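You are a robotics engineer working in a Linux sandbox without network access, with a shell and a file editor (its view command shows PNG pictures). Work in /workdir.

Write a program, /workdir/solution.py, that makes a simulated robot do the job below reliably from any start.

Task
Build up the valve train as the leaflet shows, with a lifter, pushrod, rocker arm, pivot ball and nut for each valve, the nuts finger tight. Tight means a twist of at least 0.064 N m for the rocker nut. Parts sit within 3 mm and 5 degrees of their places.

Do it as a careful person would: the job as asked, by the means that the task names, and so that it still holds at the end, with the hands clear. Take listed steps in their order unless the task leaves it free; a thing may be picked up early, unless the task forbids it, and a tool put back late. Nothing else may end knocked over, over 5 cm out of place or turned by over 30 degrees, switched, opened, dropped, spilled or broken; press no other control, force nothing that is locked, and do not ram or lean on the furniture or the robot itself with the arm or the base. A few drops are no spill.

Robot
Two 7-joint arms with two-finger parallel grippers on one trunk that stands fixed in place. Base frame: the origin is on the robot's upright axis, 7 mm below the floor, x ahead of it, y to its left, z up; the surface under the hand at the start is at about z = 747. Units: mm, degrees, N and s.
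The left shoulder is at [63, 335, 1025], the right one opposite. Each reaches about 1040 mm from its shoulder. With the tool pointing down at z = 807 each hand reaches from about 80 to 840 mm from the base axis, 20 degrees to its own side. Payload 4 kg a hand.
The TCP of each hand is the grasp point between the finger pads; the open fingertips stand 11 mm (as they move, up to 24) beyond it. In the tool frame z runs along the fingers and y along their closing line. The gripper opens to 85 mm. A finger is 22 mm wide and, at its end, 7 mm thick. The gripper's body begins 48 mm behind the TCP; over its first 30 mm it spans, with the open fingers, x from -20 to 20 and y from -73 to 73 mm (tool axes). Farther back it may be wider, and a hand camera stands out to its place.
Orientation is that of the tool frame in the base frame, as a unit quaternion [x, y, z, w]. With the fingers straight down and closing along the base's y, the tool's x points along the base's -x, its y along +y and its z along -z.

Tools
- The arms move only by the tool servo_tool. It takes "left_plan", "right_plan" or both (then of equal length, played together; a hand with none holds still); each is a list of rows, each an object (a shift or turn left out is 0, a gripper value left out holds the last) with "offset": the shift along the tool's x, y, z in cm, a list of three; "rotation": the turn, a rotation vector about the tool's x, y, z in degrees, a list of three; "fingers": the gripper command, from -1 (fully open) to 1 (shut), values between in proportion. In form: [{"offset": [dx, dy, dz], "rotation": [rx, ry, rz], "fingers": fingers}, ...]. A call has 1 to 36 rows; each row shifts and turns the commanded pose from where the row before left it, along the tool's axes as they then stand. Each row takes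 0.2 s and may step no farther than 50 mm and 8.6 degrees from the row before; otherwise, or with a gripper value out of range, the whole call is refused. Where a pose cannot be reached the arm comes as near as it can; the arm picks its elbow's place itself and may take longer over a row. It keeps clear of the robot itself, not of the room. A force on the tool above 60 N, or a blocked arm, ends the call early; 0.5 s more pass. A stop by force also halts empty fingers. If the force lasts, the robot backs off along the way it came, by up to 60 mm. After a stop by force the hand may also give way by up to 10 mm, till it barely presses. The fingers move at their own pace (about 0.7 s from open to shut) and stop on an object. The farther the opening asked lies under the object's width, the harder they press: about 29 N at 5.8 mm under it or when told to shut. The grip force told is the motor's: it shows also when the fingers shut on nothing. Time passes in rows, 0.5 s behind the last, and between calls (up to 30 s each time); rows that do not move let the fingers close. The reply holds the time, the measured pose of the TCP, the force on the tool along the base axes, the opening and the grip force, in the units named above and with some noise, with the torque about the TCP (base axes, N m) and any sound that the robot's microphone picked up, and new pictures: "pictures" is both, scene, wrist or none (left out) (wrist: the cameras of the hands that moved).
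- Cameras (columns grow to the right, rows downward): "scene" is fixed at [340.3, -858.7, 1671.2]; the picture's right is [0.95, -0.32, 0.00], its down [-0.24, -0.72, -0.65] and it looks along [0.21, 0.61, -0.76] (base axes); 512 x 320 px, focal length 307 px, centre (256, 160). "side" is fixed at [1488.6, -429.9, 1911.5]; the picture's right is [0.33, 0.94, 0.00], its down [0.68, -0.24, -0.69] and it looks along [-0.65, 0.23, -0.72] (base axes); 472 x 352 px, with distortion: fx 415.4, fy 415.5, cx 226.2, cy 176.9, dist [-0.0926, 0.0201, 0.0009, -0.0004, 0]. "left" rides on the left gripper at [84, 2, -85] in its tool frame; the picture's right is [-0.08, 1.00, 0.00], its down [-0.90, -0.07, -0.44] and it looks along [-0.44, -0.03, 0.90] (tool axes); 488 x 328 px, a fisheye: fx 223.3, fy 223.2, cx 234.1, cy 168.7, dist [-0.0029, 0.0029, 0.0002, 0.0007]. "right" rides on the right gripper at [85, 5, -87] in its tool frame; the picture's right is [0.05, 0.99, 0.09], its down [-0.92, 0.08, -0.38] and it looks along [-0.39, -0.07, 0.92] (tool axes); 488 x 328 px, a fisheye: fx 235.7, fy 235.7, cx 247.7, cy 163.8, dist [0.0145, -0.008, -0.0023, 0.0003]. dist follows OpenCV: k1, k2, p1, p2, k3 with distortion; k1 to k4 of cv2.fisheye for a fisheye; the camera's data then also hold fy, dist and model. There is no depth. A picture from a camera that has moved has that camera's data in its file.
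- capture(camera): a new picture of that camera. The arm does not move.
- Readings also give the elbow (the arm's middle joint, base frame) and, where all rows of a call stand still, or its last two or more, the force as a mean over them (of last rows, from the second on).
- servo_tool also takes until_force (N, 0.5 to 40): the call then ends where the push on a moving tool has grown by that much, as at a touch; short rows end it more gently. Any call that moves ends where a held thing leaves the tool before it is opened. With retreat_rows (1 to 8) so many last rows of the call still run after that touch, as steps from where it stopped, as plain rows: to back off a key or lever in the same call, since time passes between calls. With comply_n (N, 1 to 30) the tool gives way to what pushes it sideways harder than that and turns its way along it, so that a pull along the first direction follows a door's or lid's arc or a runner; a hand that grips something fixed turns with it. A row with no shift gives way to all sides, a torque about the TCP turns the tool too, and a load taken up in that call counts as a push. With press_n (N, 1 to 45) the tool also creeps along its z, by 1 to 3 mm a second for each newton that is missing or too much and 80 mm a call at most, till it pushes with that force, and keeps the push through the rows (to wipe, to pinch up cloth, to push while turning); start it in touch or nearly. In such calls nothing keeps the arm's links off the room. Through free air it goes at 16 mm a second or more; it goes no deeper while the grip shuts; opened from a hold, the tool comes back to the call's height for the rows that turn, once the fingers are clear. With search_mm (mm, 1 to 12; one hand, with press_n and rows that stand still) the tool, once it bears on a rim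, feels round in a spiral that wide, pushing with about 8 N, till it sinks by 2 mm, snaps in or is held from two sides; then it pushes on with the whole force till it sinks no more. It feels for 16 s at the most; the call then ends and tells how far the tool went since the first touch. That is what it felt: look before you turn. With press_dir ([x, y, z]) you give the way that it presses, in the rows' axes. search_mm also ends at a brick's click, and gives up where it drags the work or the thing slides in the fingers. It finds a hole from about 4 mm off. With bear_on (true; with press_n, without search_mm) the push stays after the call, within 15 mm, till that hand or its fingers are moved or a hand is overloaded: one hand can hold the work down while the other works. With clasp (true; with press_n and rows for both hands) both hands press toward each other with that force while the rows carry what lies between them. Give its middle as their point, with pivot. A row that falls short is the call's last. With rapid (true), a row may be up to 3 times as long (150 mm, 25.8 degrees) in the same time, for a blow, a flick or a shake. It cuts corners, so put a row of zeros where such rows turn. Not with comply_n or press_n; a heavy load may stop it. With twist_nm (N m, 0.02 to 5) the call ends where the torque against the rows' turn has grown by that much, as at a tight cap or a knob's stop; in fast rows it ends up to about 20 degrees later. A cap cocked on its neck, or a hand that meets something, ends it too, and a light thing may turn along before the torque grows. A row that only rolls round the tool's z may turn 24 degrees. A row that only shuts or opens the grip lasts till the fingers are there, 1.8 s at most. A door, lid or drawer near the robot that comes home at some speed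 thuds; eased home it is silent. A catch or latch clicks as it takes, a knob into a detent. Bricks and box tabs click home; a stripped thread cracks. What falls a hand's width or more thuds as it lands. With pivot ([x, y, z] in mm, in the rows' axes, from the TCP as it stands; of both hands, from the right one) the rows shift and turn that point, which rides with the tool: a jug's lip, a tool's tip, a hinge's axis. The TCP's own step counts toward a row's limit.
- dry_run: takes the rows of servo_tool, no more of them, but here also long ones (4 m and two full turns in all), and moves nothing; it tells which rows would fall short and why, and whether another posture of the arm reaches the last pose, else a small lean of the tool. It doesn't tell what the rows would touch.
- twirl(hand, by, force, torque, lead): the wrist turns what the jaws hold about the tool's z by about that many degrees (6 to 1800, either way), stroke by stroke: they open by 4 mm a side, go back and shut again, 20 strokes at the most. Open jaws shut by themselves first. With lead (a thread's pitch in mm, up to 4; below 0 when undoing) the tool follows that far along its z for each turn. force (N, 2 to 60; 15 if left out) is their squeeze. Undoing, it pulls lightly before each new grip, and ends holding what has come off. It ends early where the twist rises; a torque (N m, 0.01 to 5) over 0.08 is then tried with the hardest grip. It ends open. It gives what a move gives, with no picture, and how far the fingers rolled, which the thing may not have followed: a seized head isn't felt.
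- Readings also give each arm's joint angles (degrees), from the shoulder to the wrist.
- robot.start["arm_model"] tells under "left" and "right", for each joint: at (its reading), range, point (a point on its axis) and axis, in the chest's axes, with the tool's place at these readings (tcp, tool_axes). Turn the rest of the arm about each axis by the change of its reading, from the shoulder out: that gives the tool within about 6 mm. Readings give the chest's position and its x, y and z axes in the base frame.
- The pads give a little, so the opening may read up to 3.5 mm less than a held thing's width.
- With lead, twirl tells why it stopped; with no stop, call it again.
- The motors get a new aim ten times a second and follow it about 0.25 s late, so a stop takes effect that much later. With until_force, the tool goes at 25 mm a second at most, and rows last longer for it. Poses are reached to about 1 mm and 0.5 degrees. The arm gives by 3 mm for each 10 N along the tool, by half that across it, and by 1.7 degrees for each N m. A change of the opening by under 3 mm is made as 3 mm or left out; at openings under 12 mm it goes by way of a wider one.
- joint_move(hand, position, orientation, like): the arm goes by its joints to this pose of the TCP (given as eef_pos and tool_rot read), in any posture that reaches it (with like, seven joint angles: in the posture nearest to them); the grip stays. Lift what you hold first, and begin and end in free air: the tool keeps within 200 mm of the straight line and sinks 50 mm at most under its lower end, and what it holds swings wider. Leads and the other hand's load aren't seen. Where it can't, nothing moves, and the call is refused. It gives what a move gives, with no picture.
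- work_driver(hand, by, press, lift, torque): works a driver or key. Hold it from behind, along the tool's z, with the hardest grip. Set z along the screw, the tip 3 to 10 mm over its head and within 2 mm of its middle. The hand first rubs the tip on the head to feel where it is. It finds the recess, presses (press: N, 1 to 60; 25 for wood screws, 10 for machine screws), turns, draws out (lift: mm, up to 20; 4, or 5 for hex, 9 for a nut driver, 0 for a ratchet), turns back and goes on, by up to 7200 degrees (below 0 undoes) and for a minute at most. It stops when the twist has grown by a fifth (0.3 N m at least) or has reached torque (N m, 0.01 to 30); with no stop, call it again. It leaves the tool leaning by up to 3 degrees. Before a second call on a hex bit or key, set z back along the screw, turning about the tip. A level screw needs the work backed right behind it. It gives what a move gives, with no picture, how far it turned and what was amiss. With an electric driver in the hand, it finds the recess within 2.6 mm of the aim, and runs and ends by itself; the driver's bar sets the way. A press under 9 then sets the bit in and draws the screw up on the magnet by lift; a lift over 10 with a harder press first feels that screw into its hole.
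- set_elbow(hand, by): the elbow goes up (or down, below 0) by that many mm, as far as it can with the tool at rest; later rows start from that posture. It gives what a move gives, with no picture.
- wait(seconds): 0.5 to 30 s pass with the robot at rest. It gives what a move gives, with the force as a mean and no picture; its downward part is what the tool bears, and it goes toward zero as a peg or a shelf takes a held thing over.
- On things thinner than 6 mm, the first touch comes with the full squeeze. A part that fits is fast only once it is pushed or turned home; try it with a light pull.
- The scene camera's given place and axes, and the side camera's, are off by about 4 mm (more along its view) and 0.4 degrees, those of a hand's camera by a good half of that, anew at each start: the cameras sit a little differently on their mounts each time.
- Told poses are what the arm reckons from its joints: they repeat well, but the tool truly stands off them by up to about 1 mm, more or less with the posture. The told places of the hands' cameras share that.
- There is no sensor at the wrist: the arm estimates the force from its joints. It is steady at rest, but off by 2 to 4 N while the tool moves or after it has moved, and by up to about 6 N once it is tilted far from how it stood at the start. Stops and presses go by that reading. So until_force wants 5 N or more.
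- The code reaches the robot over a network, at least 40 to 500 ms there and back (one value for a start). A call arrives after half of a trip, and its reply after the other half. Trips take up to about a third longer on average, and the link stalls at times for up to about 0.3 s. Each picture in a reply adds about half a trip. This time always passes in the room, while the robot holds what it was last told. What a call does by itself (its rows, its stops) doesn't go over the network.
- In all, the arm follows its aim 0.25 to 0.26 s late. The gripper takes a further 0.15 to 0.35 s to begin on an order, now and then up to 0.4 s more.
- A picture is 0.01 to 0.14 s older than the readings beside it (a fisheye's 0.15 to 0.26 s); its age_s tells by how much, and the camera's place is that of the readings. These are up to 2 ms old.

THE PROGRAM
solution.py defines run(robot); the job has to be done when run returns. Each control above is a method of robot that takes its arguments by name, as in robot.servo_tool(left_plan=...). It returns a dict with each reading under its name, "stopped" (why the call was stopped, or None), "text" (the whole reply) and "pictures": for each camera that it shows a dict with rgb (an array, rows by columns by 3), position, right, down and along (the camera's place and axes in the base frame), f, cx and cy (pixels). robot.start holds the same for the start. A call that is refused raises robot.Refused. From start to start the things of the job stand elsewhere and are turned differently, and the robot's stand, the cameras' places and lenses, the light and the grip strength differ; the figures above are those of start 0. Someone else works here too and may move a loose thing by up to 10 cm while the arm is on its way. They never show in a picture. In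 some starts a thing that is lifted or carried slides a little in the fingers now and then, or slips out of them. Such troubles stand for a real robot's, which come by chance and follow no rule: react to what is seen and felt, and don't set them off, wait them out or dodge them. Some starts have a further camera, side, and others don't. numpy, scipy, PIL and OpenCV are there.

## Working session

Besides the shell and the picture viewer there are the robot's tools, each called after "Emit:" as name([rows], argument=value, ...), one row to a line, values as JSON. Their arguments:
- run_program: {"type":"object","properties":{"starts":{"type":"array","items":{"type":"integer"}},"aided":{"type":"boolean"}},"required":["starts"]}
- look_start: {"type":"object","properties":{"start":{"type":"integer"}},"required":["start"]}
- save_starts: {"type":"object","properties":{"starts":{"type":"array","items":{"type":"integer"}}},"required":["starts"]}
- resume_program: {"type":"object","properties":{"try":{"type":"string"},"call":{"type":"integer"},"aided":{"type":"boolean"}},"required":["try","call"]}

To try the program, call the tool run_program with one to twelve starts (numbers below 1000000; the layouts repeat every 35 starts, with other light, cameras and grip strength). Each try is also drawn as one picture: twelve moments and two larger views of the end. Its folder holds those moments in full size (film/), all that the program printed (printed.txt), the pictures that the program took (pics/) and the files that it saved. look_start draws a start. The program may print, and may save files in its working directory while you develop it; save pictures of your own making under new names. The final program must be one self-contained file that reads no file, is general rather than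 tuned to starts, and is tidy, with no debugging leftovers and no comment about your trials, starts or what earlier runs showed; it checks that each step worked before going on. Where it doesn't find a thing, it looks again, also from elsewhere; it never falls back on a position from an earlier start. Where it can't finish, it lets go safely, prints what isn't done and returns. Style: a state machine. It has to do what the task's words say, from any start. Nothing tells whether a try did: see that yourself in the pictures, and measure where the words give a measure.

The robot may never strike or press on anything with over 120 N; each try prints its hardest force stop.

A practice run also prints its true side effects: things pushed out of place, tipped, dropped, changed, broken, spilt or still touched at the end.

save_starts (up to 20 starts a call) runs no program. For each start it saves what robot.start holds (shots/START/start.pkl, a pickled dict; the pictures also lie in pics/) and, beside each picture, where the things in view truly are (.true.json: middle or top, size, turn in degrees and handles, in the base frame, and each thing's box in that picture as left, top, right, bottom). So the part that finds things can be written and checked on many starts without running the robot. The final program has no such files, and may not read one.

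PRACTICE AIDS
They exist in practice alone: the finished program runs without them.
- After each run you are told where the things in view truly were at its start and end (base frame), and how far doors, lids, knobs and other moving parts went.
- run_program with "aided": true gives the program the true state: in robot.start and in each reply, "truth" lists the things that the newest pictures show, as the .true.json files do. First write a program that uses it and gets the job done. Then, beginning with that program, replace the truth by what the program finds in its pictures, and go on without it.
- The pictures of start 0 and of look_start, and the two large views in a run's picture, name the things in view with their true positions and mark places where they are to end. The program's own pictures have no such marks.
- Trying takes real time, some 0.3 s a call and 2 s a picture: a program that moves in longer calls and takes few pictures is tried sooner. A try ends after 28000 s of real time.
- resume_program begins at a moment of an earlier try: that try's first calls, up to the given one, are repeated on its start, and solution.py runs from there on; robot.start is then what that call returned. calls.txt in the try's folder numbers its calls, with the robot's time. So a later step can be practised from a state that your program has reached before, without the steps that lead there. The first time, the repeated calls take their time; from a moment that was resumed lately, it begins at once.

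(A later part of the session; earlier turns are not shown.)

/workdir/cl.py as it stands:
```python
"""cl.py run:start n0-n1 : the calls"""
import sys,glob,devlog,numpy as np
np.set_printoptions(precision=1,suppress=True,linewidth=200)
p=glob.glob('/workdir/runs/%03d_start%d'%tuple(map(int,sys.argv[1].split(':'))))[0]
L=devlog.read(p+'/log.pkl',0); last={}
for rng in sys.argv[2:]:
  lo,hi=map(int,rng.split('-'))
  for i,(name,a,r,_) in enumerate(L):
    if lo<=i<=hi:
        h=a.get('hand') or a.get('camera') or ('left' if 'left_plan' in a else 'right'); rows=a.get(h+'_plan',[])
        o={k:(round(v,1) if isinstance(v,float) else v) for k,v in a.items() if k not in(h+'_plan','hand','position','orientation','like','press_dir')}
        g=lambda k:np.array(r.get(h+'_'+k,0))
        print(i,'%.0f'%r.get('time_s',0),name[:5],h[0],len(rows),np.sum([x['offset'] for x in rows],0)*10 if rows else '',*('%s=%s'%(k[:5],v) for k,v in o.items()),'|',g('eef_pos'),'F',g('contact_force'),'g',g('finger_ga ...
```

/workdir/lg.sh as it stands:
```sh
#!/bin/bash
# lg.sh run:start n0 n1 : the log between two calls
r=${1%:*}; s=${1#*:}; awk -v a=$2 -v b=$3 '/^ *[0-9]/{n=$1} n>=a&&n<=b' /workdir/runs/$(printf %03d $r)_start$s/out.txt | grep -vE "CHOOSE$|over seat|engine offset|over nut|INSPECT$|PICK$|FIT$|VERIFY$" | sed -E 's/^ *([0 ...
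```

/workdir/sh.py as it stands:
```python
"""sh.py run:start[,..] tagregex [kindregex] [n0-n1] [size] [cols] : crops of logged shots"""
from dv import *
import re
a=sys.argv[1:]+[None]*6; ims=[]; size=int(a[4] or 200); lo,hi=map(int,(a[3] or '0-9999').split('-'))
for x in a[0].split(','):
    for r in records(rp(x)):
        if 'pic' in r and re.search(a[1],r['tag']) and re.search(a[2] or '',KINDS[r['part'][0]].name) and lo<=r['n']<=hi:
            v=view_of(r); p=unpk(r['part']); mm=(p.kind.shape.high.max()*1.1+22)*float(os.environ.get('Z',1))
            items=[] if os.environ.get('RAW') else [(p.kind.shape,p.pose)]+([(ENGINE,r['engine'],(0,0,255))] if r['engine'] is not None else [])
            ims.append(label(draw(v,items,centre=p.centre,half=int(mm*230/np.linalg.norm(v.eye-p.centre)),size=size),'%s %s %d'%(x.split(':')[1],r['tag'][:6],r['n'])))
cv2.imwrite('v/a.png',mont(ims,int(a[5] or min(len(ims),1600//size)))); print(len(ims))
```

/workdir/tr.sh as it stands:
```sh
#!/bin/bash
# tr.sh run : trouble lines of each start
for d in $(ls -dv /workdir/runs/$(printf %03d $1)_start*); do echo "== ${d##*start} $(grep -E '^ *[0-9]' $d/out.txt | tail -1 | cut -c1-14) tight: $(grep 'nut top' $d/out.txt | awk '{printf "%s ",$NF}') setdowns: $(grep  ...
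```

Emit:
run_program(starts=[13,30,1,34,14,18,19,23,24], aided=true)

```text
start 13: the program ran to its end; ended at 2187 s after 741 calls; force stops 0; side effects: none; picture: runs/022_start13/film.png
truly, at the start (base frame, mm): hydraulic lifter middle [616.0, 350.0, 773.0], turned -47.0 degrees; pushrod middle [724.0, 387.0, 820.0], turned -89.0 degrees; pressed rocker arm middle [892.0, -217.0, 746.0], turned 12.0 degrees; pivot ball middle [544.0, -90.0, 743.0], turned 7.0 degrees; hydraulic lifter middle [780.0, 325.0, 763.0], turned -1.0 degrees; pushrod middle [725.0, 335.0, 820.0], turned -89.0 degrees; pressed rocker arm middle [613.0, -244.0, 757.0], turned -172.0 degrees; pivot ball middle [500.0, -24.0, 743.0], turned 89.0 degrees; hydraulic lifter middle [565.0, -17.0, 763.0], turned -89.0 degrees; pushrod middle [725.0, 283.0, 820.0], turned -89.0 degrees; pressed rocker arm middle [645.0, -429.0, 746.0], turned 131.0 degrees; pivot ball middle [689.0, -350.0, 753.0], turned -147.0 degrees; hydraulic lifter middle [522.0, 68.0, 763.0], turned -24.0 degrees; pushrod middle [726.0, 231.0, 820.0], turned -89.0 degrees; pressed rocker arm middle [702.0, -205.0, 757.0], turned 1.0 degrees; pivot ball middle [769.0, -405.0, 746.0], turned -115.0 degrees
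truly, at the end (base frame, mm): hydraulic lifter middle [624.0, -97.0, 792.0], turned -136.0 degrees; pushrod middle [643.0, 18.0, 881.0], turned -117.0 degrees; pressed rocker arm middle [692.0, 17.0, 953.0], turned -91.0 degrees; pivot ball middle [686.0, -98.0, 952.0], turned -10.0 degrees; hydraulic lifter middle [624.0, -42.0, 792.0], turned -64.0 degrees; pushrod middle [644.0, 72.0, 881.0], turned -123.0 degrees; pressed rocker arm middle [692.0, -44.0, 953.0], turned -89.0 degrees; pivot ball middle [687.0, 18.0, 952.0], turned 121.0 degrees; hydraulic lifter middle [625.0, 72.0, 792.0], turned -10.0 degrees; pushrod middle [643.0, -43.0, 881.0], turned -111.0 degrees; pressed rocker arm middle [693.0, -97.0, 953.0], turned -91.0 degrees; pivot ball middle [686.0, -43.0, 952.0], turned 139.0 degrees; hydraulic lifter middle [625.0, 18.0, 792.0], turned -46.0 degrees; pushrod middle [642.0, -97.0, 881.0], turned -107.0 degrees; pressed rocker arm middle [694.0, 72.0, 953.0], turned -90.0 degrees; rocker nut middle [687.0, -43.0, 972.0], turned 165.0 degrees

start 30: the program ran to its end; ended at 2748 s after 869 calls; force stops 0; side effects: none; picture: runs/022_start30/film.png
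truly, at the start (base frame, mm): hydraulic lifter middle [580.0, 223.0, 774.0], turned 104.0 degrees; pushrod middle [496.0, 255.0, 829.0], turned -71.0 degrees; pressed rocker arm middle [628.0, -256.0, 768.0], turned -127.0 degrees; pivot ball middle [449.0, -124.0, 755.0], turned -178.0 degrees; hydraulic lifter middle [398.0, 124.0, 774.0], turned -177.0 degrees; pushrod middle [512.0, 208.0, 829.0], turned -71.0 degrees; pressed rocker arm middle [510.0, -555.0, 759.0], turned -157.0 degrees; pivot ball middle [739.0, -349.0, 755.0], turned 99.0 degrees; hydraulic lifter middle [579.0, 49.0, 782.0], turned -164.0 degrees; pushrod middle [529.0, 161.0, 829.0], turned -71.0 degrees; pressed rocker arm middle [774.0, -410.0, 759.0], turned -51.0 degrees; pivot ball middle [522.0, -354.0, 765.0], turned 111.0 degrees; hydraulic lifter middle [595.0, 388.0, 774.0], turned -46.0 degrees; pushrod middle [545.0, 115.0, 829.0], turned -71.0 degrees; pressed rocker arm middle [602.0, -432.0, 768.0], turned 55.0 degrees; pivot ball middle [435.0, -271.0, 755.0], turned 152.0 degrees
truly, at the end (base frame, mm): hydraulic lifter middle [545.0, -119.0, 802.0], turned -117.0 degrees; pushrod middle [554.0, -9.0, 887.0], turned 105.0 degrees; pressed rocker arm middle [606.0, -56.0, 954.0], turned -85.0 degrees; pivot ball middle [596.0, -6.0, 954.0], turned 161.0 degrees; hydraulic lifter middle [536.0, -11.0, 802.0], turned 43.0 degrees; pushrod middle [567.0, -169.0, 886.0], turned -11.0 degrees; pressed rocker arm middle [615.0, -165.0, 954.0], turned -85.0 degrees; pivot ball middle [605.0, -114.0, 954.0], turned 57.0 degrees; hydraulic lifter middle [550.0, -170.0, 802.0], turned -69.0 degrees; pushrod middle [558.0, -60.0, 886.0], turned -85.0 degrees; pressed rocker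 arm middle [609.0, -113.0, 954.0], turned -85.0 degrees; pivot ball middle [609.0, -165.0, 954.0], turned 160.0 degrees; hydraulic lifter middle [540.0, -62.0, 802.0], turned 20.0 degrees; pushrod middle [563.0, -117.0, 886.0], turned -86.0 degrees; pressed rocker arm middle [602.0, -5.0, 954.0], turned -85.0 degrees; pivot ball middle [600.0, -57.0, 954.0], turned 124.0 degrees

start 1: the program ran to its end; ended at 2409 s after 729 calls; force stops 0; side effects: none; picture: runs/022_start1/film.png
truly, at the start (base frame, mm): hydraulic lifter middle [359.0, 43.0, 763.0], turned -109.0 degrees; pushrod middle [459.0, 307.0, 817.0], turned -84.0 degrees; pressed rocker arm middle [604.0, -505.0, 748.0], turned -163.0 degrees; pivot ball middle [552.0, -87.0, 752.0], turned -130.0 degrees; hydraulic lifter middle [588.0, -12.0, 763.0], turned 50.0 degrees; pushrod middle [464.0, 258.0, 817.0], turned -84.0 degrees; pressed rocker arm middle [458.0, -546.0, 748.0], turned -23.0 degrees; pivot ball middle [276.0, -375.0, 744.0], turned -15.0 degrees; hydraulic lifter middle [562.0, 260.0, 763.0], turned -176.0 degrees; pushrod middle [469.0, 210.0, 817.0], turned -84.0 degrees; pressed rocker arm middle [254.0, -227.0, 748.0], turned -169.0 degrees; pivot ball middle [344.0, -205.0, 744.0], turned -101.0 degrees; hydraulic lifter middle [532.0, 192.0, 763.0], turned -70.0 degrees; pushrod middle [474.0, 161.0, 817.0], turned -84.0 degrees; pressed rocker arm middle [471.0, -256.0, 755.0], turned 81.0 degrees; pivot ball middle [397.0, -235.0, 752.0], turned -158.0 degrees
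truly, at the end (base frame, mm): hydraulic lifter middle [411.0, -80.0, 791.0], turned -107.0 degrees; pushrod middle [427.0, -137.0, 874.0], turned 75.0 degrees; pressed rocker arm middle [475.0, -138.0, 942.0], turned -91.0 degrees; pivot ball middle [470.0, -82.0, 941.0], turned -107.0 degrees; hydraulic lifter middle [412.0, -28.0, 791.0], turned -146.0 degrees; pushrod middle [429.0, -80.0, 874.0], turned 84.0 degrees; pressed rocker arm middle [474.0, -189.0, 942.0], turned -91.0 degrees; pivot ball middle [468.0, -189.0, 941.0], turned 83.0 degrees; hydraulic lifter middle [409.0, -187.0, 791.0], turned -126.0 degrees; pushrod middle [430.0, -29.0, 874.0], turned -95.0 degrees; pressed rocker arm middle [476.0, -81.0, 942.0], turned -91.0 degrees; pivot ball middle [468.0, -138.0, 941.0], turned -149.0 degrees; hydraulic lifter middle [410.0, -136.0, 791.0], turned 63.0 degrees; pushrod middle [426.0, -188.0, 874.0], turned -104.0 degrees; pressed rocker arm middle [476.0, -30.0, 942.0], turned -91.0 degrees; pivot ball middle [471.0, -30.0, 941.0], turned -69.0 degrees

start 34: the program ran to its end; ended at 2445 s after 823 calls; force stops 0; side effects: none; picture: runs/022_start34/film.png
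truly, at the start (base frame, mm): hydraulic lifter middle [439.0, 33.0, 771.0], turned -160.0 degrees; pushrod middle [514.0, 280.0, 822.0], turned -155.0 degrees; pressed rocker arm middle [378.0, 5.0, 751.0], turned 170.0 degrees; pivot ball middle [569.0, -70.0, 750.0], turned 8.0 degrees; hydraulic lifter middle [614.0, 226.0, 763.0], turned -86.0 degrees; pushrod middle [521.0, 219.0, 822.0], turned -93.0 degrees; pressed rocker arm middle [498.0, -464.0, 756.0], turned -160.0 degrees; pivot ball middle [300.0, -150.0, 742.0], turned -125.0 degrees; hydraulic lifter middle [424.0, 378.0, 763.0], turned 64.0 degrees; pushrod middle [508.0, 165.0, 822.0], turned -103.0 degrees; pressed rocker arm middle [641.0, -223.0, 746.0], turned -28.0 degrees; pivot ball middle [315.0, -231.0, 742.0], turned 83.0 degrees; hydraulic lifter middle [547.0, 240.0, 774.0], turned -35.0 degrees; pushrod middle [515.0, 111.0, 822.0], turned -93.0 degrees; pressed rocker arm middle [251.0, -458.0, 746.0], turned 177.0 degrees; rocker nut middle [564.0, -350.0, 744.0], turned -55.0 degrees
truly, at the end (base frame, mm): hydraulic lifter middle [425.0, -15.0, 793.0], turned -82.0 degrees; pushrod middle [438.0, -136.0, 885.0], turned -90.0 degrees; pressed rocker arm middle [492.0, -76.0, 959.0], turned -93.0 degrees; pivot ball middle [490.0, -19.0, 959.0], turned -156.0 degrees; hydraulic lifter middle [422.0, -72.0, 793.0], turned -150.0 degrees; pushrod middle [441.0, -73.0, 885.0], turned 79.0 degrees; pressed rocker arm middle [496.0, -19.0, 959.0], turned -93.0 degrees; pivot ball middle [487.0, -76.0, 959.0], turned 14.0 degrees; hydraulic lifter middle [415.0, -190.0, 793.0], turned -38.0 degrees; pushrod middle [444.0, -17.0, 885.0], turned -93.0 degrees; pressed rocker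 arm middle [490.0, -138.0, 960.0], turned -93.0 degrees; pivot ball middle [482.0, -138.0, 959.0], turned 115.0 degrees; hydraulic lifter middle [418.0, -134.0, 793.0], turned 113.0 degrees; pushrod middle [434.0, -191.0, 885.0], turned -58.0 degrees; pressed rocker arm middle [486.0, -194.0, 959.0], turned -93.0 degrees; pivot ball middle [480.0, -194.0, 959.0], turned 172.0 degrees

start 14: the program ran to its end; ended at 2987 s after 967 calls; force stops 0; side effects: none; picture: runs/022_start14/film.png
truly, at the start (base frame, mm): hydraulic lifter middle [489.0, 112.0, 766.0], turned -3.0 degrees; pushrod middle [709.0, 246.0, 826.0], turned -105.0 degrees; pressed rocker arm middle [487.0, -260.0, 749.0], turned -60.0 degrees; pivot ball middle [664.0, -248.0, 754.0], turned -48.0 degrees; hydraulic lifter middle [463.0, -128.0, 766.0], turned 145.0 degrees; pushrod middle [695.0, 194.0, 826.0], turned -105.0 degrees; pressed rocker arm middle [489.0, -439.0, 750.0], turned 125.0 degrees; pivot ball middle [813.0, -52.0, 745.0], turned -144.0 degrees; hydraulic lifter middle [435.0, 84.0, 766.0], turned 140.0 degrees; pushrod middle [682.0, 142.0, 826.0], turned -105.0 degrees; pressed rocker arm middle [536.0, -565.0, 749.0], turned -125.0 degrees; pivot ball middle [592.0, -325.0, 756.0], turned 26.0 degrees; hydraulic lifter middle [609.0, 21.0, 775.0], turned 111.0 degrees; pushrod middle [668.0, 90.0, 826.0], turned -105.0 degrees; pressed rocker arm middle [872.0, -323.0, 749.0], turned 179.0 degrees; pivot ball middle [686.0, -604.0, 745.0], turned -17.0 degrees
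truly, at the end (base frame, mm): hydraulic lifter middle [589.0, -156.0, 796.0], turned -108.0 degrees; pushrod middle [595.0, -36.0, 889.0], turned -60.0 degrees; pressed rocker arm middle [647.0, -30.0, 963.0], turned -84.0 degrees; pivot ball middle [646.0, -86.0, 962.0], turned 171.0 degrees; hydraulic lifter middle [582.0, -94.0, 796.0], turned 175.0 degrees; pushrod middle [601.0, -92.0, 889.0], turned -126.0 degrees; pressed rocker arm middle [660.0, -148.0, 963.0], turned -84.0 degrees; pivot ball middle [640.0, -31.0, 962.0], turned 175.0 degrees; hydraulic lifter middle [595.0, -212.0, 796.0], turned -10.0 degrees; pushrod middle [608.0, -154.0, 889.0], turned -101.0 degrees; pressed rocker arm middle [665.0, -204.0, 963.0], turned -84.0 degrees; pivot ball middle [653.0, -149.0, 962.0], turned 53.0 degrees; hydraulic lifter middle [576.0, -38.0, 796.0], turned -162.0 degrees; pushrod middle [614.0, -210.0, 888.0], turned -114.0 degrees; pressed rocker arm middle [653.0, -86.0, 963.0], turned -84.0 degrees; pivot ball middle [660.0, -204.0, 962.0], turned 21.0 degrees

start 18: the program ran to its end; ended at 3487 s after 1184 calls; force stops 0; side effects: none; picture: runs/022_start18/film.png
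truly, at the start (base frame, mm): hydraulic lifter middle [476.0, 177.0, 773.0], turned 152.0 degrees; pushrod middle [550.0, 375.0, 831.0], turned -103.0 degrees; pressed rocker arm middle [418.0, -345.0, 766.0], turned 45.0 degrees; pivot ball middle [486.0, 127.0, 760.0], turned 150.0 degrees; hydraulic lifter middle [316.0, 315.0, 773.0], turned 92.0 degrees; pushrod middle [538.0, 324.0, 831.0], turned -103.0 degrees; pressed rocker arm middle [475.0, -248.0, 766.0], turned -127.0 degrees; pivot ball middle [401.0, 47.0, 756.0], turned 88.0 degrees; hydraulic lifter middle [520.0, 396.0, 783.0], turned 88.0 degrees; pushrod middle [525.0, 272.0, 831.0], turned -103.0 degrees; pressed rocker arm middle [543.0, -177.0, 766.0], turned 33.0 degrees; pivot ball middle [600.0, -274.0, 762.0], turned 15.0 degrees; hydraulic lifter middle [546.0, 173.0, 773.0], turned 82.0 degrees; pushrod middle [513.0, 221.0, 831.0], turned -103.0 degrees; pressed rocker arm middle [629.0, -326.0, 766.0], turned -82.0 degrees; pivot ball middle [660.0, -460.0, 752.0], turned 24.0 degrees
truly, at the end (base frame, mm): hydraulic lifter middle [453.0, 17.0, 802.0], turned 140.0 degrees; pushrod middle [477.0, -43.0, 892.0], turned 80.0 degrees; pressed rocker arm middle [523.0, 23.0, 965.0], turned -85.0 degrees; pivot ball middle [517.0, 22.0, 965.0], turned 45.0 degrees; hydraulic lifter middle [458.0, -44.0, 802.0], turned -27.0 degrees; pushrod middle [482.0, -97.0, 893.0], turned -127.0 degrees; pressed rocker arm middle [527.0, -39.0, 965.0], turned -85.0 degrees; pivot ball middle [512.0, 77.0, 965.0], turned -107.0 degrees; hydraulic lifter middle [463.0, -99.0, 802.0], turned 171.0 degrees; pushrod middle [467.0, 73.0, 893.0], turned -105.0 degrees; pressed rocker arm middle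 [517.0, 78.0, 965.0], turned -85.0 degrees; pivot ball middle [526.0, -94.0, 965.0], turned -17.0 degrees; hydraulic lifter middle [448.0, 71.0, 802.0], turned -123.0 degrees; pushrod middle [472.0, 19.0, 893.0], turned 135.0 degrees; pressed rocker arm middle [532.0, -93.0, 965.0], turned -85.0 degrees; pivot ball middle [522.0, -39.0, 964.0], turned -135.0 degrees

start 19: the program ran to its end; ended at 2399 s after 738 calls; force stops 0; side effects: none; picture: runs/022_start19/film.png
truly, at the start (base frame, mm): hydraulic lifter middle [397.0, 119.0, 771.0], turned 53.0 degrees; pushrod middle [572.0, 470.0, 822.0], turned -84.0 degrees; pressed rocker arm middle [541.0, -355.0, 756.0], turned 68.0 degrees; pivot ball middle [324.0, 69.0, 753.0], turned 73.0 degrees; hydraulic lifter middle [384.0, 308.0, 771.0], turned 134.0 degrees; pushrod middle [577.0, 424.0, 822.0], turned -84.0 degrees; pressed rocker arm middle [322.0, -290.0, 756.0], turned -120.0 degrees; pivot ball middle [372.0, 72.0, 753.0], turned -90.0 degrees; hydraulic lifter middle [699.0, 95.0, 771.0], turned -19.0 degrees; pushrod middle [582.0, 378.0, 822.0], turned -84.0 degrees; pressed rocker arm middle [493.0, -144.0, 766.0], turned 38.0 degrees; pivot ball middle [515.0, -63.0, 753.0], turned -175.0 degrees; hydraulic lifter middle [405.0, 414.0, 771.0], turned 56.0 degrees; pushrod middle [587.0, 331.0, 822.0], turned -84.0 degrees; pressed rocker arm middle [637.0, -240.0, 756.0], turned 121.0 degrees; pivot ball middle [559.0, -37.0, 760.0], turned -153.0 degrees
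truly, at the end (base frame, mm): hydraulic lifter middle [487.0, 132.0, 797.0], turned -47.0 degrees; pushrod middle [494.0, 29.0, 877.0], turned 81.0 degrees; pressed rocker arm middle [544.0, 73.0, 941.0], turned -96.0 degrees; pivot ball middle [538.0, 73.0, 940.0], turned -120.0 degrees; hydraulic lifter middle [482.0, 79.0, 797.0], turned 65.0 degrees; pushrod middle [499.0, 77.0, 877.0], turned 72.0 degrees; pressed rocker arm middle [537.0, 25.0, 941.0], turned -95.0 degrees; pivot ball middle [533.0, 25.0, 940.0], turned 45.0 degrees; hydraulic lifter middle [492.0, 181.0, 797.0], turned 59.0 degrees; pushrod middle [504.0, 131.0, 877.0], turned -118.0 degrees; pressed rocker arm middle [552.0, 175.0, 941.0], turned -96.0 degrees; pivot ball middle [543.0, 127.0, 940.0], turned 108.0 degrees; hydraulic lifter middle [478.0, 30.0, 797.0], turned 168.0 degrees; pushrod middle [509.0, 179.0, 877.0], turned -99.0 degrees; pressed rocker arm middle [548.0, 126.0, 941.0], turned -96.0 degrees; pivot ball middle [547.0, 175.0, 940.0], turned 118.0 degrees

start 23: the program ran to its end; ended at 2304 s after 684 calls; force stops 0; side effects: none; picture: runs/022_start23/film.png
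truly, at the start (base frame, mm): hydraulic lifter middle [687.0, 170.0, 755.0], turned 100.0 degrees; pushrod middle [645.0, 115.0, 808.0], turned -80.0 degrees; pressed rocker arm middle [738.0, -334.0, 740.0], turned 7.0 degrees; pivot ball middle [402.0, -453.0, 736.0], turned -83.0 degrees; hydraulic lifter middle [540.0, 106.0, 765.0], turned -92.0 degrees; pushrod middle [653.0, 68.0, 808.0], turned -80.0 degrees; pressed rocker arm middle [718.0, -430.0, 740.0], turned 100.0 degrees; pivot ball middle [445.0, -363.0, 736.0], turned 21.0 degrees; hydraulic lifter middle [499.0, -12.0, 755.0], turned 82.0 degrees; pushrod middle [661.0, 21.0, 808.0], turned -80.0 degrees; pressed rocker arm middle [519.0, -365.0, 746.0], turned -51.0 degrees; pivot ball middle [574.0, -661.0, 736.0], turned 158.0 degrees; hydraulic lifter middle [435.0, 68.0, 755.0], turned 176.0 degrees; pushrod middle [670.0, -26.0, 808.0], turned -80.0 degrees; pressed rocker arm middle [753.0, -547.0, 740.0], turned 6.0 degrees; pivot ball middle [650.0, -680.0, 736.0], turned -6.0 degrees
truly, at the end (base frame, mm): hydraulic lifter middle [537.0, -189.0, 782.0], turned -158.0 degrees; pushrod middle [558.0, -141.0, 864.0], turned -113.0 degrees; pressed rocker arm middle [601.0, -194.0, 930.0], turned -94.0 degrees; pivot ball middle [586.0, -299.0, 929.0], turned -28.0 degrees; hydraulic lifter middle [540.0, -139.0, 782.0], turned 142.0 degrees; pushrod middle [554.0, -190.0, 864.0], turned -102.0 degrees; pressed rocker arm middle [602.0, -144.0, 930.0], turned -94.0 degrees; pivot ball middle [590.0, -248.0, 929.0], turned 35.0 degrees; hydraulic lifter middle [529.0, -294.0, 782.0], turned 136.0 degrees; pushrod middle [547.0, -296.0, 864.0], turned -122.0 degrees; pressed rocker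 arm middle [596.0, -249.0, 930.0], turned -95.0 degrees; pivot ball middle [598.0, -143.0, 929.0], turned -172.0 degrees; hydraulic lifter middle [533.0, -245.0, 782.0], turned 52.0 degrees; pushrod middle [550.0, -246.0, 864.0], turned -96.0 degrees; pressed rocker arm middle [593.0, -298.0, 930.0], turned -94.0 degrees; pivot ball middle [594.0, -193.0, 929.0], turned 23.0 degrees

start 24: the program ran to its end; ended at 2721 s after 870 calls; force stops 0; side effects: none; picture: runs/022_start24/film.png
truly, at the start (base frame, mm): hydraulic lifter middle [342.0, 0.0, 764.0], turned -172.0 degrees; pushrod middle [605.0, 152.0, 817.0], turned -87.0 degrees; pressed rocker arm middle [685.0, -374.0, 748.0], turned 61.0 degrees; pivot ball middle [294.0, -288.0, 745.0], turned -12.0 degrees; hydraulic lifter middle [413.0, 183.0, 764.0], turned 179.0 degrees; pushrod middle [608.0, 104.0, 817.0], turned -87.0 degrees; pressed rocker arm middle [550.0, -326.0, 756.0], turned -71.0 degrees; pivot ball middle [375.0, -309.0, 745.0], turned 110.0 degrees; hydraulic lifter middle [581.0, 22.0, 773.0], turned 46.0 degrees; pushrod middle [611.0, 55.0, 817.0], turned -87.0 degrees; pressed rocker arm middle [322.0, -382.0, 748.0], turned 113.0 degrees; pivot ball middle [364.0, -228.0, 745.0], turned -161.0 degrees; hydraulic lifter middle [331.0, 67.0, 764.0], turned -108.0 degrees; pushrod middle [614.0, 7.0, 817.0], turned -87.0 degrees; pressed rocker arm middle [336.0, -597.0, 748.0], turned 7.0 degrees; pivot ball middle [697.0, -597.0, 745.0], turned -134.0 degrees
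truly, at the end (base frame, mm): hydraulic lifter middle [457.0, -269.0, 791.0], turned 44.0 degrees; pushrod middle [465.0, -111.0, 874.0], turned 88.0 degrees; pressed rocker arm middle [513.0, -159.0, 940.0], turned -87.0 degrees; pivot ball middle [509.0, -159.0, 940.0], turned -5.0 degrees; hydraulic lifter middle [454.0, -219.0, 791.0], turned 83.0 degrees; pushrod middle [468.0, -162.0, 874.0], turned 99.0 degrees; pressed rocker arm middle [517.0, -215.0, 940.0], turned -87.0 degrees; pivot ball middle [511.0, -216.0, 940.0], turned 21.0 degrees; hydraulic lifter middle [448.0, -112.0, 791.0], turned 36.0 degrees; pushrod middle [471.0, -218.0, 874.0], turned -105.0 degrees; pressed rocker arm middle [513.0, -108.0, 941.0], turned -87.0 degrees; pivot ball middle [506.0, -109.0, 940.0], turned 144.0 degrees; hydraulic lifter middle [451.0, -163.0, 791.0], turned 128.0 degrees; pushrod middle [408.0, -316.0, 749.0], turned -118.0 degrees; pressed rocker arm middle [517.0, -266.0, 931.0], turned -88.0 degrees; pivot ball middle [515.0, -266.0, 931.0], turned -64.0 degrees
```

```bash
cd /workdir; ./tr.sh 22 110
```

```text
== 1  726 2401 280  tight: -0.6 -0.6 -0.6 -0.7  setdowns: 1
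   325 PICK: the fingers stand 0 mm apart on a part 26 mm wide
   370 PICK: the fingers stand 2 mm apart on a part 29 mm wide
== 13  737 2178 119  tight: -0.6 -0.2 -1.4 -0.1  setdowns: 1
   157 FIT: the left hand fell short: stopped (left hand): the arm was blocked (hand on something outside); the comma
== 14  964 2978 181  tight: -1.2 -1.4 -1.4 -1.3  setdowns: 3
   117 FIT: the left hand fell short: stopped in row 2 (left hand): the held thing left the tool; the commanded pose 
   579 FIT: the right hand fell short: stopped (right hand): the held thing left the tool; the commanded pose is now 
   669 PICK: the fingers met something above the pivot ball
== 18 1180 3479 217  tight: -0.9 -1.0 -1.2 -0.8  setdowns: 1
   220 PICK: the left hand fell short: stopped in row 5 (left hand): the held thing left the tool; the commanded pose
   346 VERIFY: the pushrod does not show in its place
   352 REGRIP: the fingers stand 0 mm apart on a part 8 mm wide
   665 FIT: the right hand fell short: stopped in row 3 (right hand): the held thing left the tool; the commanded pos
   791 PICK: the pivot ball is no longer where it was
   898 FIT: the right hand fell short: stopped in row 6 (right hand): the held thing left the tool; the commanded pos
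== 19  734 2391 142  tight: 0.2 -0.8 -0.8 -0.9  setdowns: 1
== 23  681 2297 136  tight: -0.7 -0.4 -0.5 -0.5  setdowns: 0
== 24  867 2714 168  tight: -0.6 -0.9 -0.9 -0.9  setdowns: 2
   150 FIT: the left hand fell short: stopped in row 2 (left hand): the held thing left the tool; the commanded pose 
   242 PICK: the lifter is no longer where it was
== 30  866 2742 321  tight: -0.6 -0.7 -0.8 -0.6  setdowns: 1
   219 FIT: the left hand fell short: stopped (left hand): the held thing left the tool; the commanded pose is now th
== 34  820 2438 237  tight: -0.8 -0.9 -0.8 -1.0  setdowns: 4
   419 PICK: the fingers met something above the rocker arm
   435 PICK: the fingers met something above the rocker arm
   554 INSPECT: no way to take the pivot ball
   589 FIT: no free way for the right hand
   591 FIT: no free way for the right hand
   593 FIT: no free way for the right hand
   595 FIT: no free way for the right hand
   597 SET_DOWN: no free way for the right hand
   599 SET_DOWN: no free way for the right hand
```

```bash
cd /workdir && cat tt.py; python tt.py 22:24 pushrod 250-870 | tail -30 | cut -c1-200
```

```text
"""tt.py run:start name n0-n1 : changes of the truth"""
import sys,glob,devlog
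p=glob.glob('/workdir/runs/%03d_start%d'%tuple(map(int,sys.argv[1].split(':'))))[0]; lo,hi=map(int,sys.argv[3].split('-')); seen=set()
for i,e in enumerate(devlog.read(p+'/log.pkl',0)):
    now=[(tuple(int(c) for c in t['centre']),int(t.get('tilt',0)),int(t['yaw'])) for t in e[2].get('truth',[]) if sys.argv[2] in t['name']]
    new=[t for t in now if t[:2] not in seen]; seen|={t[:2] for t in now}
    if new and lo<=i<=hi: print(i,*new,end=' | ')
print()
296 ((606, 152, 858), 1, -87) | 297 ((605, 152, 897), 2, -87) | 298 ((392, -116, 896), 4, 88) | 299 ((453, -112, 897), 4, 88) | 301 ((454, -112, 897), 3, 87) | 302 ((452, -112, 876), 4, 88) | 303 ((46
```

```bash
cd /workdir && python tt.py 22:24 pushrod 350-870 | cut -c1-2500; ./lg.sh 22:24 380 560 130 | grep -E "plan|seated|lowered|searched|foot|in hand"
```

```text
351 ((613, 55, 857), 2, -87) | 352 ((613, 55, 888), 2, -87) | 353 ((381, 14, 911), 3, -95) | 354 ((446, -216, 934), 4, -104) | 355 ((458, -219, 896), 5, -104) | 357 ((458, -219, 897), 4, -104) | 358 ((458, -219, 876), 4, -104) | 359 ((469, -219, 875), 14, -104) | 360 ((471, -218, 874), 16, -105) | 379 ((614, 6, 817), 1, -87) | 380 ((615, 6, 858), 1, -87) | 381 ((615, 7, 887), 2, -87) | 382 ((383, -31, 912), 2, -97) | 383 ((442, -265, 932), 4, -110) | 384 ((461, -268, 897), 4, -110) | 385 ((461, -269, 897), 4, -110) | 386 ((460, -268, 897), 5, -110) | 387 ((461, -269, 883), 5, -110) | 388 ((454, -267, 898), 5, -110) | 389 ((453, -268, 883), 5, -110) | 390 ((471, -268, 882), 15, -110) | 391 ((475, -268, 880), 17, -112) | 423 ((475, -268, 880), 18, -112) | 477 ((468, -162, 874), 16, 99) | 848 ((474, -268, 880), 19, -112) | 862 ((408, -316, 749), 85, -118) | 
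385 in hand [0. 0.] -0.5 0.78
387 foot True [ 0.8 -0.4 5.2] [ 0. -0.1 -0.3]
389 foot True [-7.5 1. 4.7] [-0.5 -0.8 -0.6]
393 seated 0.67 [-0.4 0.4 -0.2] [ 0.3 0.4 -0.4]
402 plan r c3 p+0 r-0 w25 o15 v0
418 in hand [-0.6 0. ] -1.25 1.31
420 lowered [ 0.8 -0. 8.9] [0.1 1.7 4.1]
426 seated 0.86 [-0.4 0.3 0.5] [-0.1 -0.1 0.1]
433 plan r c7 p-15 r-0 w25 o15 v3
451 in hand [1.2 2.7] -1.25 1.15
453 lowered [0.9 0.5 3.2] [-1. 1.9 6.5]
456 seated 1.22 [1.1 0.7 0.5] [-0. -0.2 -0. ]
462 plan r c11 p+0 r0 w25 o15 v2
474 in hand [-0. 0.9] 0.0 1.05
477 lowered [0. 0.7 1.9] [0.1 2.3 4.7]
480 seated 1.32 [ 0.2 0.6 -0. ] [-0.2 0.3 0. ]
488 plan r c71 p+30 r-2 w25 o15 v1
506 in hand [-0. 0.] 1.25 1.29
509 lowered [-0.3 0.2 1.9] [-1.1 1.8 4.8]
512 seated 1.33 [0.5 0.5 0.3] [-0.3 0. 0.2]
518 plan r c3 p-0 r0 w19 o16 v0
535 in hand [-0. 0.] 0.0 0.96
536 lowered [0.2 0.2 0.3] [1.2 1.8 3.2]
539 seated 0.81 [-0.6 -0.1 0.4] [-0. -0.1 -0.2]
546 plan r c4 p-15 r0 w19 o16 v1
```

```bash
cd /workdir && python tt.py 22:24 lifter 0-870 | tr '|' '\n' | grep -E "\(45[5-9], -2[67]" | tr '\n' '|'; echo; python cl.py 22:24 384-393; grep -h " foot " runs/02[02]_*/out.txt | awk '{print $NF,$0}' | sed -E 's/.*(True|False) \[ *([-0-9.]+) +([-0-9.]+) +([-0-9.]+) *\].*/\4/' | sort -n | tr '\n' ' '; python sh.py 22:24 "over seat|seated" pushrod 380-395 400 3
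```

```text
 266 ((457, -270, 1098), 167, 44) | 267 ((457, -270, 959), 179, 44) | 268 ((457, -271, 832), 179, 44) | 269 ((458, -270, 832), 179, 44) | 270 ((457, -271, 832), 178, 45) | 271 ((457, -270, 822), 178, 45) | 272 ((457, -269, 792), 179, 45) | 273 ((457, -269, 791), 180, 44) | 389 ((457, -270, 791), 180, 44) |
384 923 servo l 3 [-0.2  0.2 40.1] | [ 458.8 -266.7  967.6] F [ 0.9  0.  -1.1] g 7.6 
385 924 servo l 2 [0 0 0] pictu=wrist | [ 458.4 -267.3  967. ] F [ 1.3  0.5 -1.2] g 7.6 
386 925 servo l 2 [-0.7 -0.  -0.4] | [ 458.8 -266.9  967.2] F [ 1.   0.2 -1.5] g 7.6 
387 929 servo l 20 [12.9 -0.  25.8] until=5.0 | [ 459.6 -267.8  953.6] F [ 0.  -0.1 -0.3] g 7.6 stopped in row 14 (left hand): the force on the to
388 930 servo l 3 [  0.7   0.  -16.1] | [ 452.5 -265.5  968.2] F [ 0.6 -0.5 -1. ] g 7.6 
389 933 servo l 20 [14.  -0.  26.4] until=5.0 | [ 451.3 -266.4  953.1] F [-0.5 -0.8 -0.6] g 7.6 stopped in row 14 (left hand): the force on the to
390 936 servo l 9 [-27.4   6.6  12.8] | [ 481.9 -266.2  951.6] F [-0.5 -0.7 -1.3] g 7.6 
391 937 servo l 2 [0 0 0] | [ 482.9 -265.6  952.2] F [ 0.3  0.3 -0.9] g 17.6 
392 939 servo l 3 [ -8.9  -2.2 -28.6] | [ 481.9 -266.   982.8] F [ 0.4 -1.  -1.7] g 17.6 
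393 940 servo l 2 [0 0 0] pictu=wrist | [ 482.2 -265.8  982.3] F [ 0.5 -1.  -1.6] g 17.6 
-3.4 -1.9 -1.6 -1.5 -1.5 -1.5 -1.4 -1.4 -1.3 -1.3 -1.3 -1.3 -1.3 -1.2 -1.2 -1.2 -1.2 -1.2 -1.2 -1.2 -1.2 -1.2 -1.2 -1.2 -1.2 -1.2 -1.1 -1.1 -1.1 -1. -1. -1. -1. -1. -1. -1. -0.9 -0.9 -0.9 -0.9 -0.9 -0.9 -0.9 -0.8 -0.8 -0.8 -0.8 -0.7 -0.7 -0.7 -0.7 -0.6 -0.6 -0.6 -0.6 -0.4 -0.1 -0. 0. 0.2 4.7 5.2 7.6 14.3 14.4 2
```

View /workdir/v/a.png

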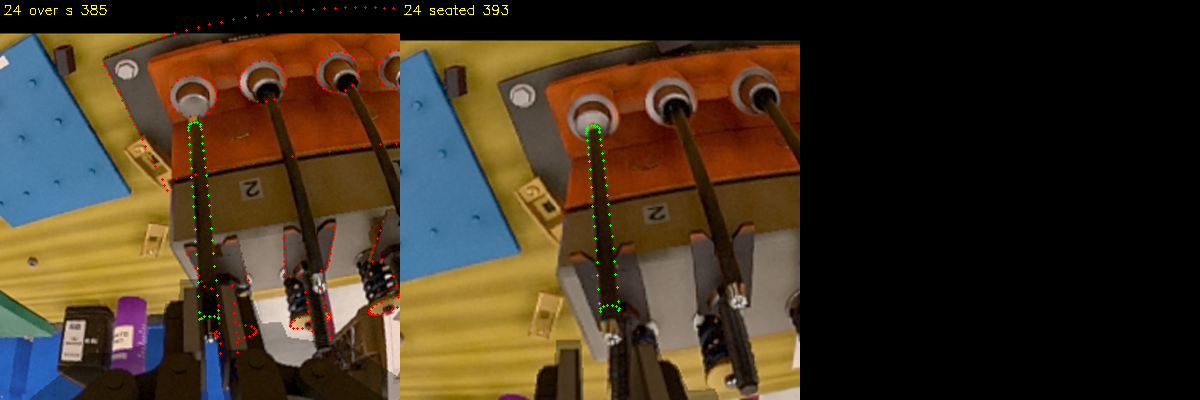

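```bash
cd /workdir && ./lg.sh 22:24 140 280 150; python tt.py 22:24 lifter 140-270 | cut -c1-1800; cat src/f_parts.py
```

```text
141 inspect lifter [341.8 0.2 763.2] 1.10 [(([ 0.3, 0.1, -0. ]), 1.48)]
141 plan l c2 p-15 r0 w21 o16 v0
145 hover [-0.8 0.2 -0. ] 1.44
147 touch 30.4 0.0 False
149 gap 20.8 of 20.7 [ 0.4 0. -1.6]
FIT: the left hand fell short: stopped in row 2 (left hand): the held thing left the tool; the commanded pose is now the measured one
151 RECOVER
154 SURVEY
209 blot 9 [617.4 179.1 738.9]
209 found [('nut', 0.69), ('nut', 0.54), ('nut', 0.5), ('lif', 0.5), ('lif', 0.49), ('nut', 0.48), ('piv', 0.38), ('piv', 0.37), ('piv', 0.35)] 23
209 RECOUNT
213 seated 0.00 [-0. 0. -0.] [-0. -0. 0.]
216 seated -0.04 [ 0.2 -0.4 -0. ] [ 0.2 0.1 -0. ]
219 seated 0.28 [-0.6 0.1 -0.2] [-0.1 -0.2 -0.1]
220 seated 1.07 [-0.2 -0.2 -0. ] [ 0.1 -0.1 -0.1]
221 seated 0.23 [-0. -0.3 -0.2] [0.1 0. 0. ]
225 seated 1.18 [-0.3 -0.6 -0.6] [ 0.3 -0.3 -0. ]
226 seated 1.03 [ 0.2 -0.5 -0.6] [ 0.2 -0. -0. ]
238 inspect lifter [327.7 -35.8 749.3] 0.83 [(([0.6, 0.4, 0. ]), 1.02)]
238 plan l c19 p-45 r-0 w21 o16 v0
242 hover [-0.7 -1. 0. ] 0.32
PICK: the lifter is no longer where it was
242 RECOVER
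251 inspect lifter [328.3 -35.4 749.3] 1.02 [(([ 0.3, -0.2, -0. ]), 1.04)]
251 plan l c27 p+20 r-0 w21 o16 v0
255 hover [-1.2 -0.4 -0. ] 1.16
260 touch -0.1 -0.2 False
261 gap 20.8 of 20.7 [-0.9 0.6 1.3]
269 in hand [-0. 0.] -1.25 0.95
271 lowered [ 0.1 -0.1 23.1] [ 2. -0.6 -2. ]
272 searched [-1. 0.8 -6.5] [ 1.9 -2.2 0.5] it sank and bears again, or is held from
275 seated 0.40 [ 0.2 0.4 -0.6] [-0. -0. 0.1]
280 seated 0.55 [-0.5 -0.2 -0.6] [ 0.1 -0.1 0. ]
150 ((342, 1, 774), 0, -172) | 151 ((328, -35, 750), 90, 158) | 262 ((328, -35, 758), 90, 159) | 263 ((327, -34, 968), 90, 159) | 264 ((330, -36, 1060), 87, 162) | 265 ((439, -22, 997), 136, 95) | 266 ((457, -270, 1098), 167, 44) | 267 ((457, -270, 959), 179, 44) | 268 ((457, -271, 832), 179, 44) | 269 ((458, -270, 832), 179, 44) | 270 ((457, -271, 832), 178, 45) | 
# ---------------------------------------------------------------------------- the parts

BLACK, STEEL, ZINC = np.eye(3)


@dataclass(eq=False)
class Kind:
    """A sort of part. Its frame lies at its middle, with z up as it sits in the engine."""
    name: str
    shape: Shape
    spots: np.ndarray
    rests: list
    clarity: float


@dataclass(eq=False)
class Part:
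    kind: Kind
    pose: np.ndarray
    score: float = 0.0

    @property
    def centre(self):
        return self.pose[:3, 3]

    @property
    def upright(self):
        return angle_between(self.pose[:3, 2], Z) < 20

    @property
    def bottom(self):
        return apply(self.pose, self.kind.shape.corners)[:, 2].min()

    @property
    def core(self):
        """Points well inside the part."""
        spans = [np.linspace(-0.6, 0.6, 7 if size > 20 else 3) * size for size in self.kind.shape.high]
        return apply(self.pose, box(*spans))

    @property
    def balls(self):
        """Balls (x, y, z, radius) that cover the part."""
        sizes = self.kind.shape.high
        radius = np.hypot(*np.sort(sizes)[:2])
        end = np.eye(3)[sizes.argmax()] * max(sizes.max() - 0.7 * radius, 0)
        return np.column_stack([apply(self.pose, np.linspace(-end, end, 9)), np.full(9, radius)])

    def overlaps(self, other):
        if np.linalg.norm(self.centre - other.centre) > self.kind.shape.high.max() + other.kind.shape.high.max():
            return False
        return any(np.all(np.abs(apply(inverse(a.pose), b.core)) < a.kind.shape.high - 1, axis=1).any()
                   for a, b in ((self, other), (other, self)))


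def spots(points, normals, finish):
    """Points with the finish that they show toward their normal, or to all sides if it is zero."""
    return np.hstack([np.broadcast_to(values, (len(points), 3)) for values in (points, normals, finish)])


def rests(tilt, headings, span=360):
    """A way to lie on level ground, as its turns."""
    return [turn(span * i / headings * Z) @ turn(tilt) for i in range(headings)]


def lifter_kind():
    radius, top = 10.75, 25.15
    edges = [ring(0, 0, top, radius, 20), ring(0, 0, top, 7.9, 16), flanks(0, 0, radius, (-top, top), 6),
             ring(0, 0, -top, radius, 14), ring(0, 0, -3.3, radius, 10), ring(0, 0, 3.3, radius, 10)]
    around = polygon(0, 0, 0, 1, 8)
    marks = [spots(4 * around + top * Z, Z, BLACK), spots(9.3 * around + top * Z, Z, STEEL),
             spots(6 * around - top * Z, -Z, STEEL), spots(radius * around, around, BLACK),
             *(spots(radius * around + z * Z, around, STEEL) for z in (-14, 14))]
    return Kind("lifter", Shape([post(0, 0, radius, (-top, top), 24)], edges), np.vstack(marks),
                [rests(0 * Y, 1), rests(90 * Y, 24), rests(180 * Y, 1)], 0.55)


def pushrod_kind():
    radius, top, tube = 3.9, 70.4, (-61.3, 61.3)
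    solid = np.vstack([post(0, 0, radius, (3 - top, top - 3)), post(0, 0, 1.5, (-top, top))])
    shape = Shape([solid], [flanks(0, 0, radius, tube, 7), *(ring(0, 0, z, radius, 12) for z in tube)])
    propped = [rests(tilt * Y, headings) for tilt, headings in ((78, 72), (62, 60), (45, 48), (28, 36))]
    around = polygon(0, 0, 0, 1, 6)
    marks = [spots(box((0,), (0,), range(-27, 28, 18)), 0, BLACK), spots(box((0,), (0,), (45,)), 0, BLACK),
             *(spots(3 * around + z * Z, around, STEEL if abs(z) > 62 else BLACK) for z in (-66, -65, -58, 58, 65, 66))]
    return Kind("pushrod", shape, np.vstack(marks), [rests(90 * Y, 45, 180), *propped], 0.72)


def rocker_kind():
    half, wall = 13.15, 10.85
    ridge = [(-38.8, 3.6), (-20.2, 9.1), (13.2, 9.1), (38.8, 3.6)]
    belly = [(-23.8, -1.5), (-19.2, -9.1), (8.1, -9.1), (12.7, -1.5)]
    solids = [box((-19.2, 8.1), (-half, half), (-9.1, -6.8)), box((-38.8, -22), (-half, half), (-1.5, 2)),
              box((11, 38.8), (-half, half), (-1.5, 2)), post(-29.8, 0, 5, (2, 6), 8)]
    edges = [line((x, -wall, 2), (x, wall, 2), 3.5) for x in (-38.8, -22, 11, 38.8)]
    edges += [rectangle((-11.6, 0.5), (-5.6, 5.6), z, 4) for z in (-6.8, -9.1)]
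    edges += [ring(-29.8, 0, 2.5, 5.5, 8), *(line((x, -half, -9.1), (x, half, -9.1), 3.5) for x in (-19.2, 8.1))]
    rims = []
    for side in (1, -1):
        ys = (side * wall, side * half)
        solids += [slab(ridge + [(-38.8, -1.5), (38.8, -1.5)], ys), slab(belly, ys)]
        edges.append(chain(slab(ridge, ys[1:]), 4.5))
        rims.append(chain(slab([(-38.8, -1.5), *belly, (38.8, -1.5)], ys[1:]), 6))
    marks = spots(box((-34, -26, 16, 24, 33), (-7, 7), (2,)), 0, ZINC)
    return Kind("rocker arm", Shape(solids, edges, rims), marks,
                [rests(0 * X, 36), rests(180 * X, 36), rests(90 * X, 36), rests(-90 * X, 36)], 0.52)


def ball_kind():
    top, bore = 5.55, 5.15
    profile = [(9.75, top), (9.75, 1), (9.6, -0.6), (9.15, -2.3), (8.35, -3.9), (7, -top)]
    edges = [ring(0, 0, top, 9.75, 20), ring(0, 0, top, bore, 12), ring(0, 0, -top, bore, 12), flanks(0, 0, 9.75, (1, top), 2)]
    rims = [chain([radius * out + z * Z for radius, z in profile[1:]], 3) for out in polygon(0, 0, 0, 1, 16)]
    shape = Shape([np.vstack([polygon(0, 0, z, radius, 16) for radius, z in profile])], edges, [ring(0, 0, -top, 7, 16), *rims])
    around = polygon(0, 0, 0, 1, 8)
    marks = [spots(7.5 * around + top * Z, Z, STEEL), spots(7 * around - 5 * Z, -Z, STEEL),
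             spots(9.75 * around + 2.5 * Z, around, STEEL), spots(9.3 * around - 1.5 * Z, unit(around - 0.4 * Z), STEEL),
             spots(top * Z - 2 * around, 0.75 * unit(around + Z), BLACK)]
    return Kind("pivot ball", shape, np.vstack(marks),
                [rests(0 * Y, 1), rests(55 * Y, 12), rests(90 * Y, 16), rests(180 * Y, 1)], 0.72)


def nut_kind():
    top = 12.2
    corners = apply(turn(30 * Z), polygon(0, 0, 0, 9.35, 6))
    edges = [line(corner - top * Z, corner + top * Z, 5) for corner in corners]
    rims = [chain(corners + z * Z, 3, closed=True) for z in (-top, top)]
    marks = [spots(0.6 * corners + z * Z, 0, BLACK) for z in (-8, 8)]
    return Kind("nut", Shape([np.vstack([corners - top * Z, corners + top * Z])], edges, rims), np.vstack(marks),
                [rests(90 * Y, 9, 180), rests(0 * Y, 3, 60)], 0.54)


KINDS = LIFTER, PUSHROD, ROCKER, BALL, NUT = lifter_kind(), pushrod_kind(), rocker_kind(), ball_kind(), nut_kind()
```

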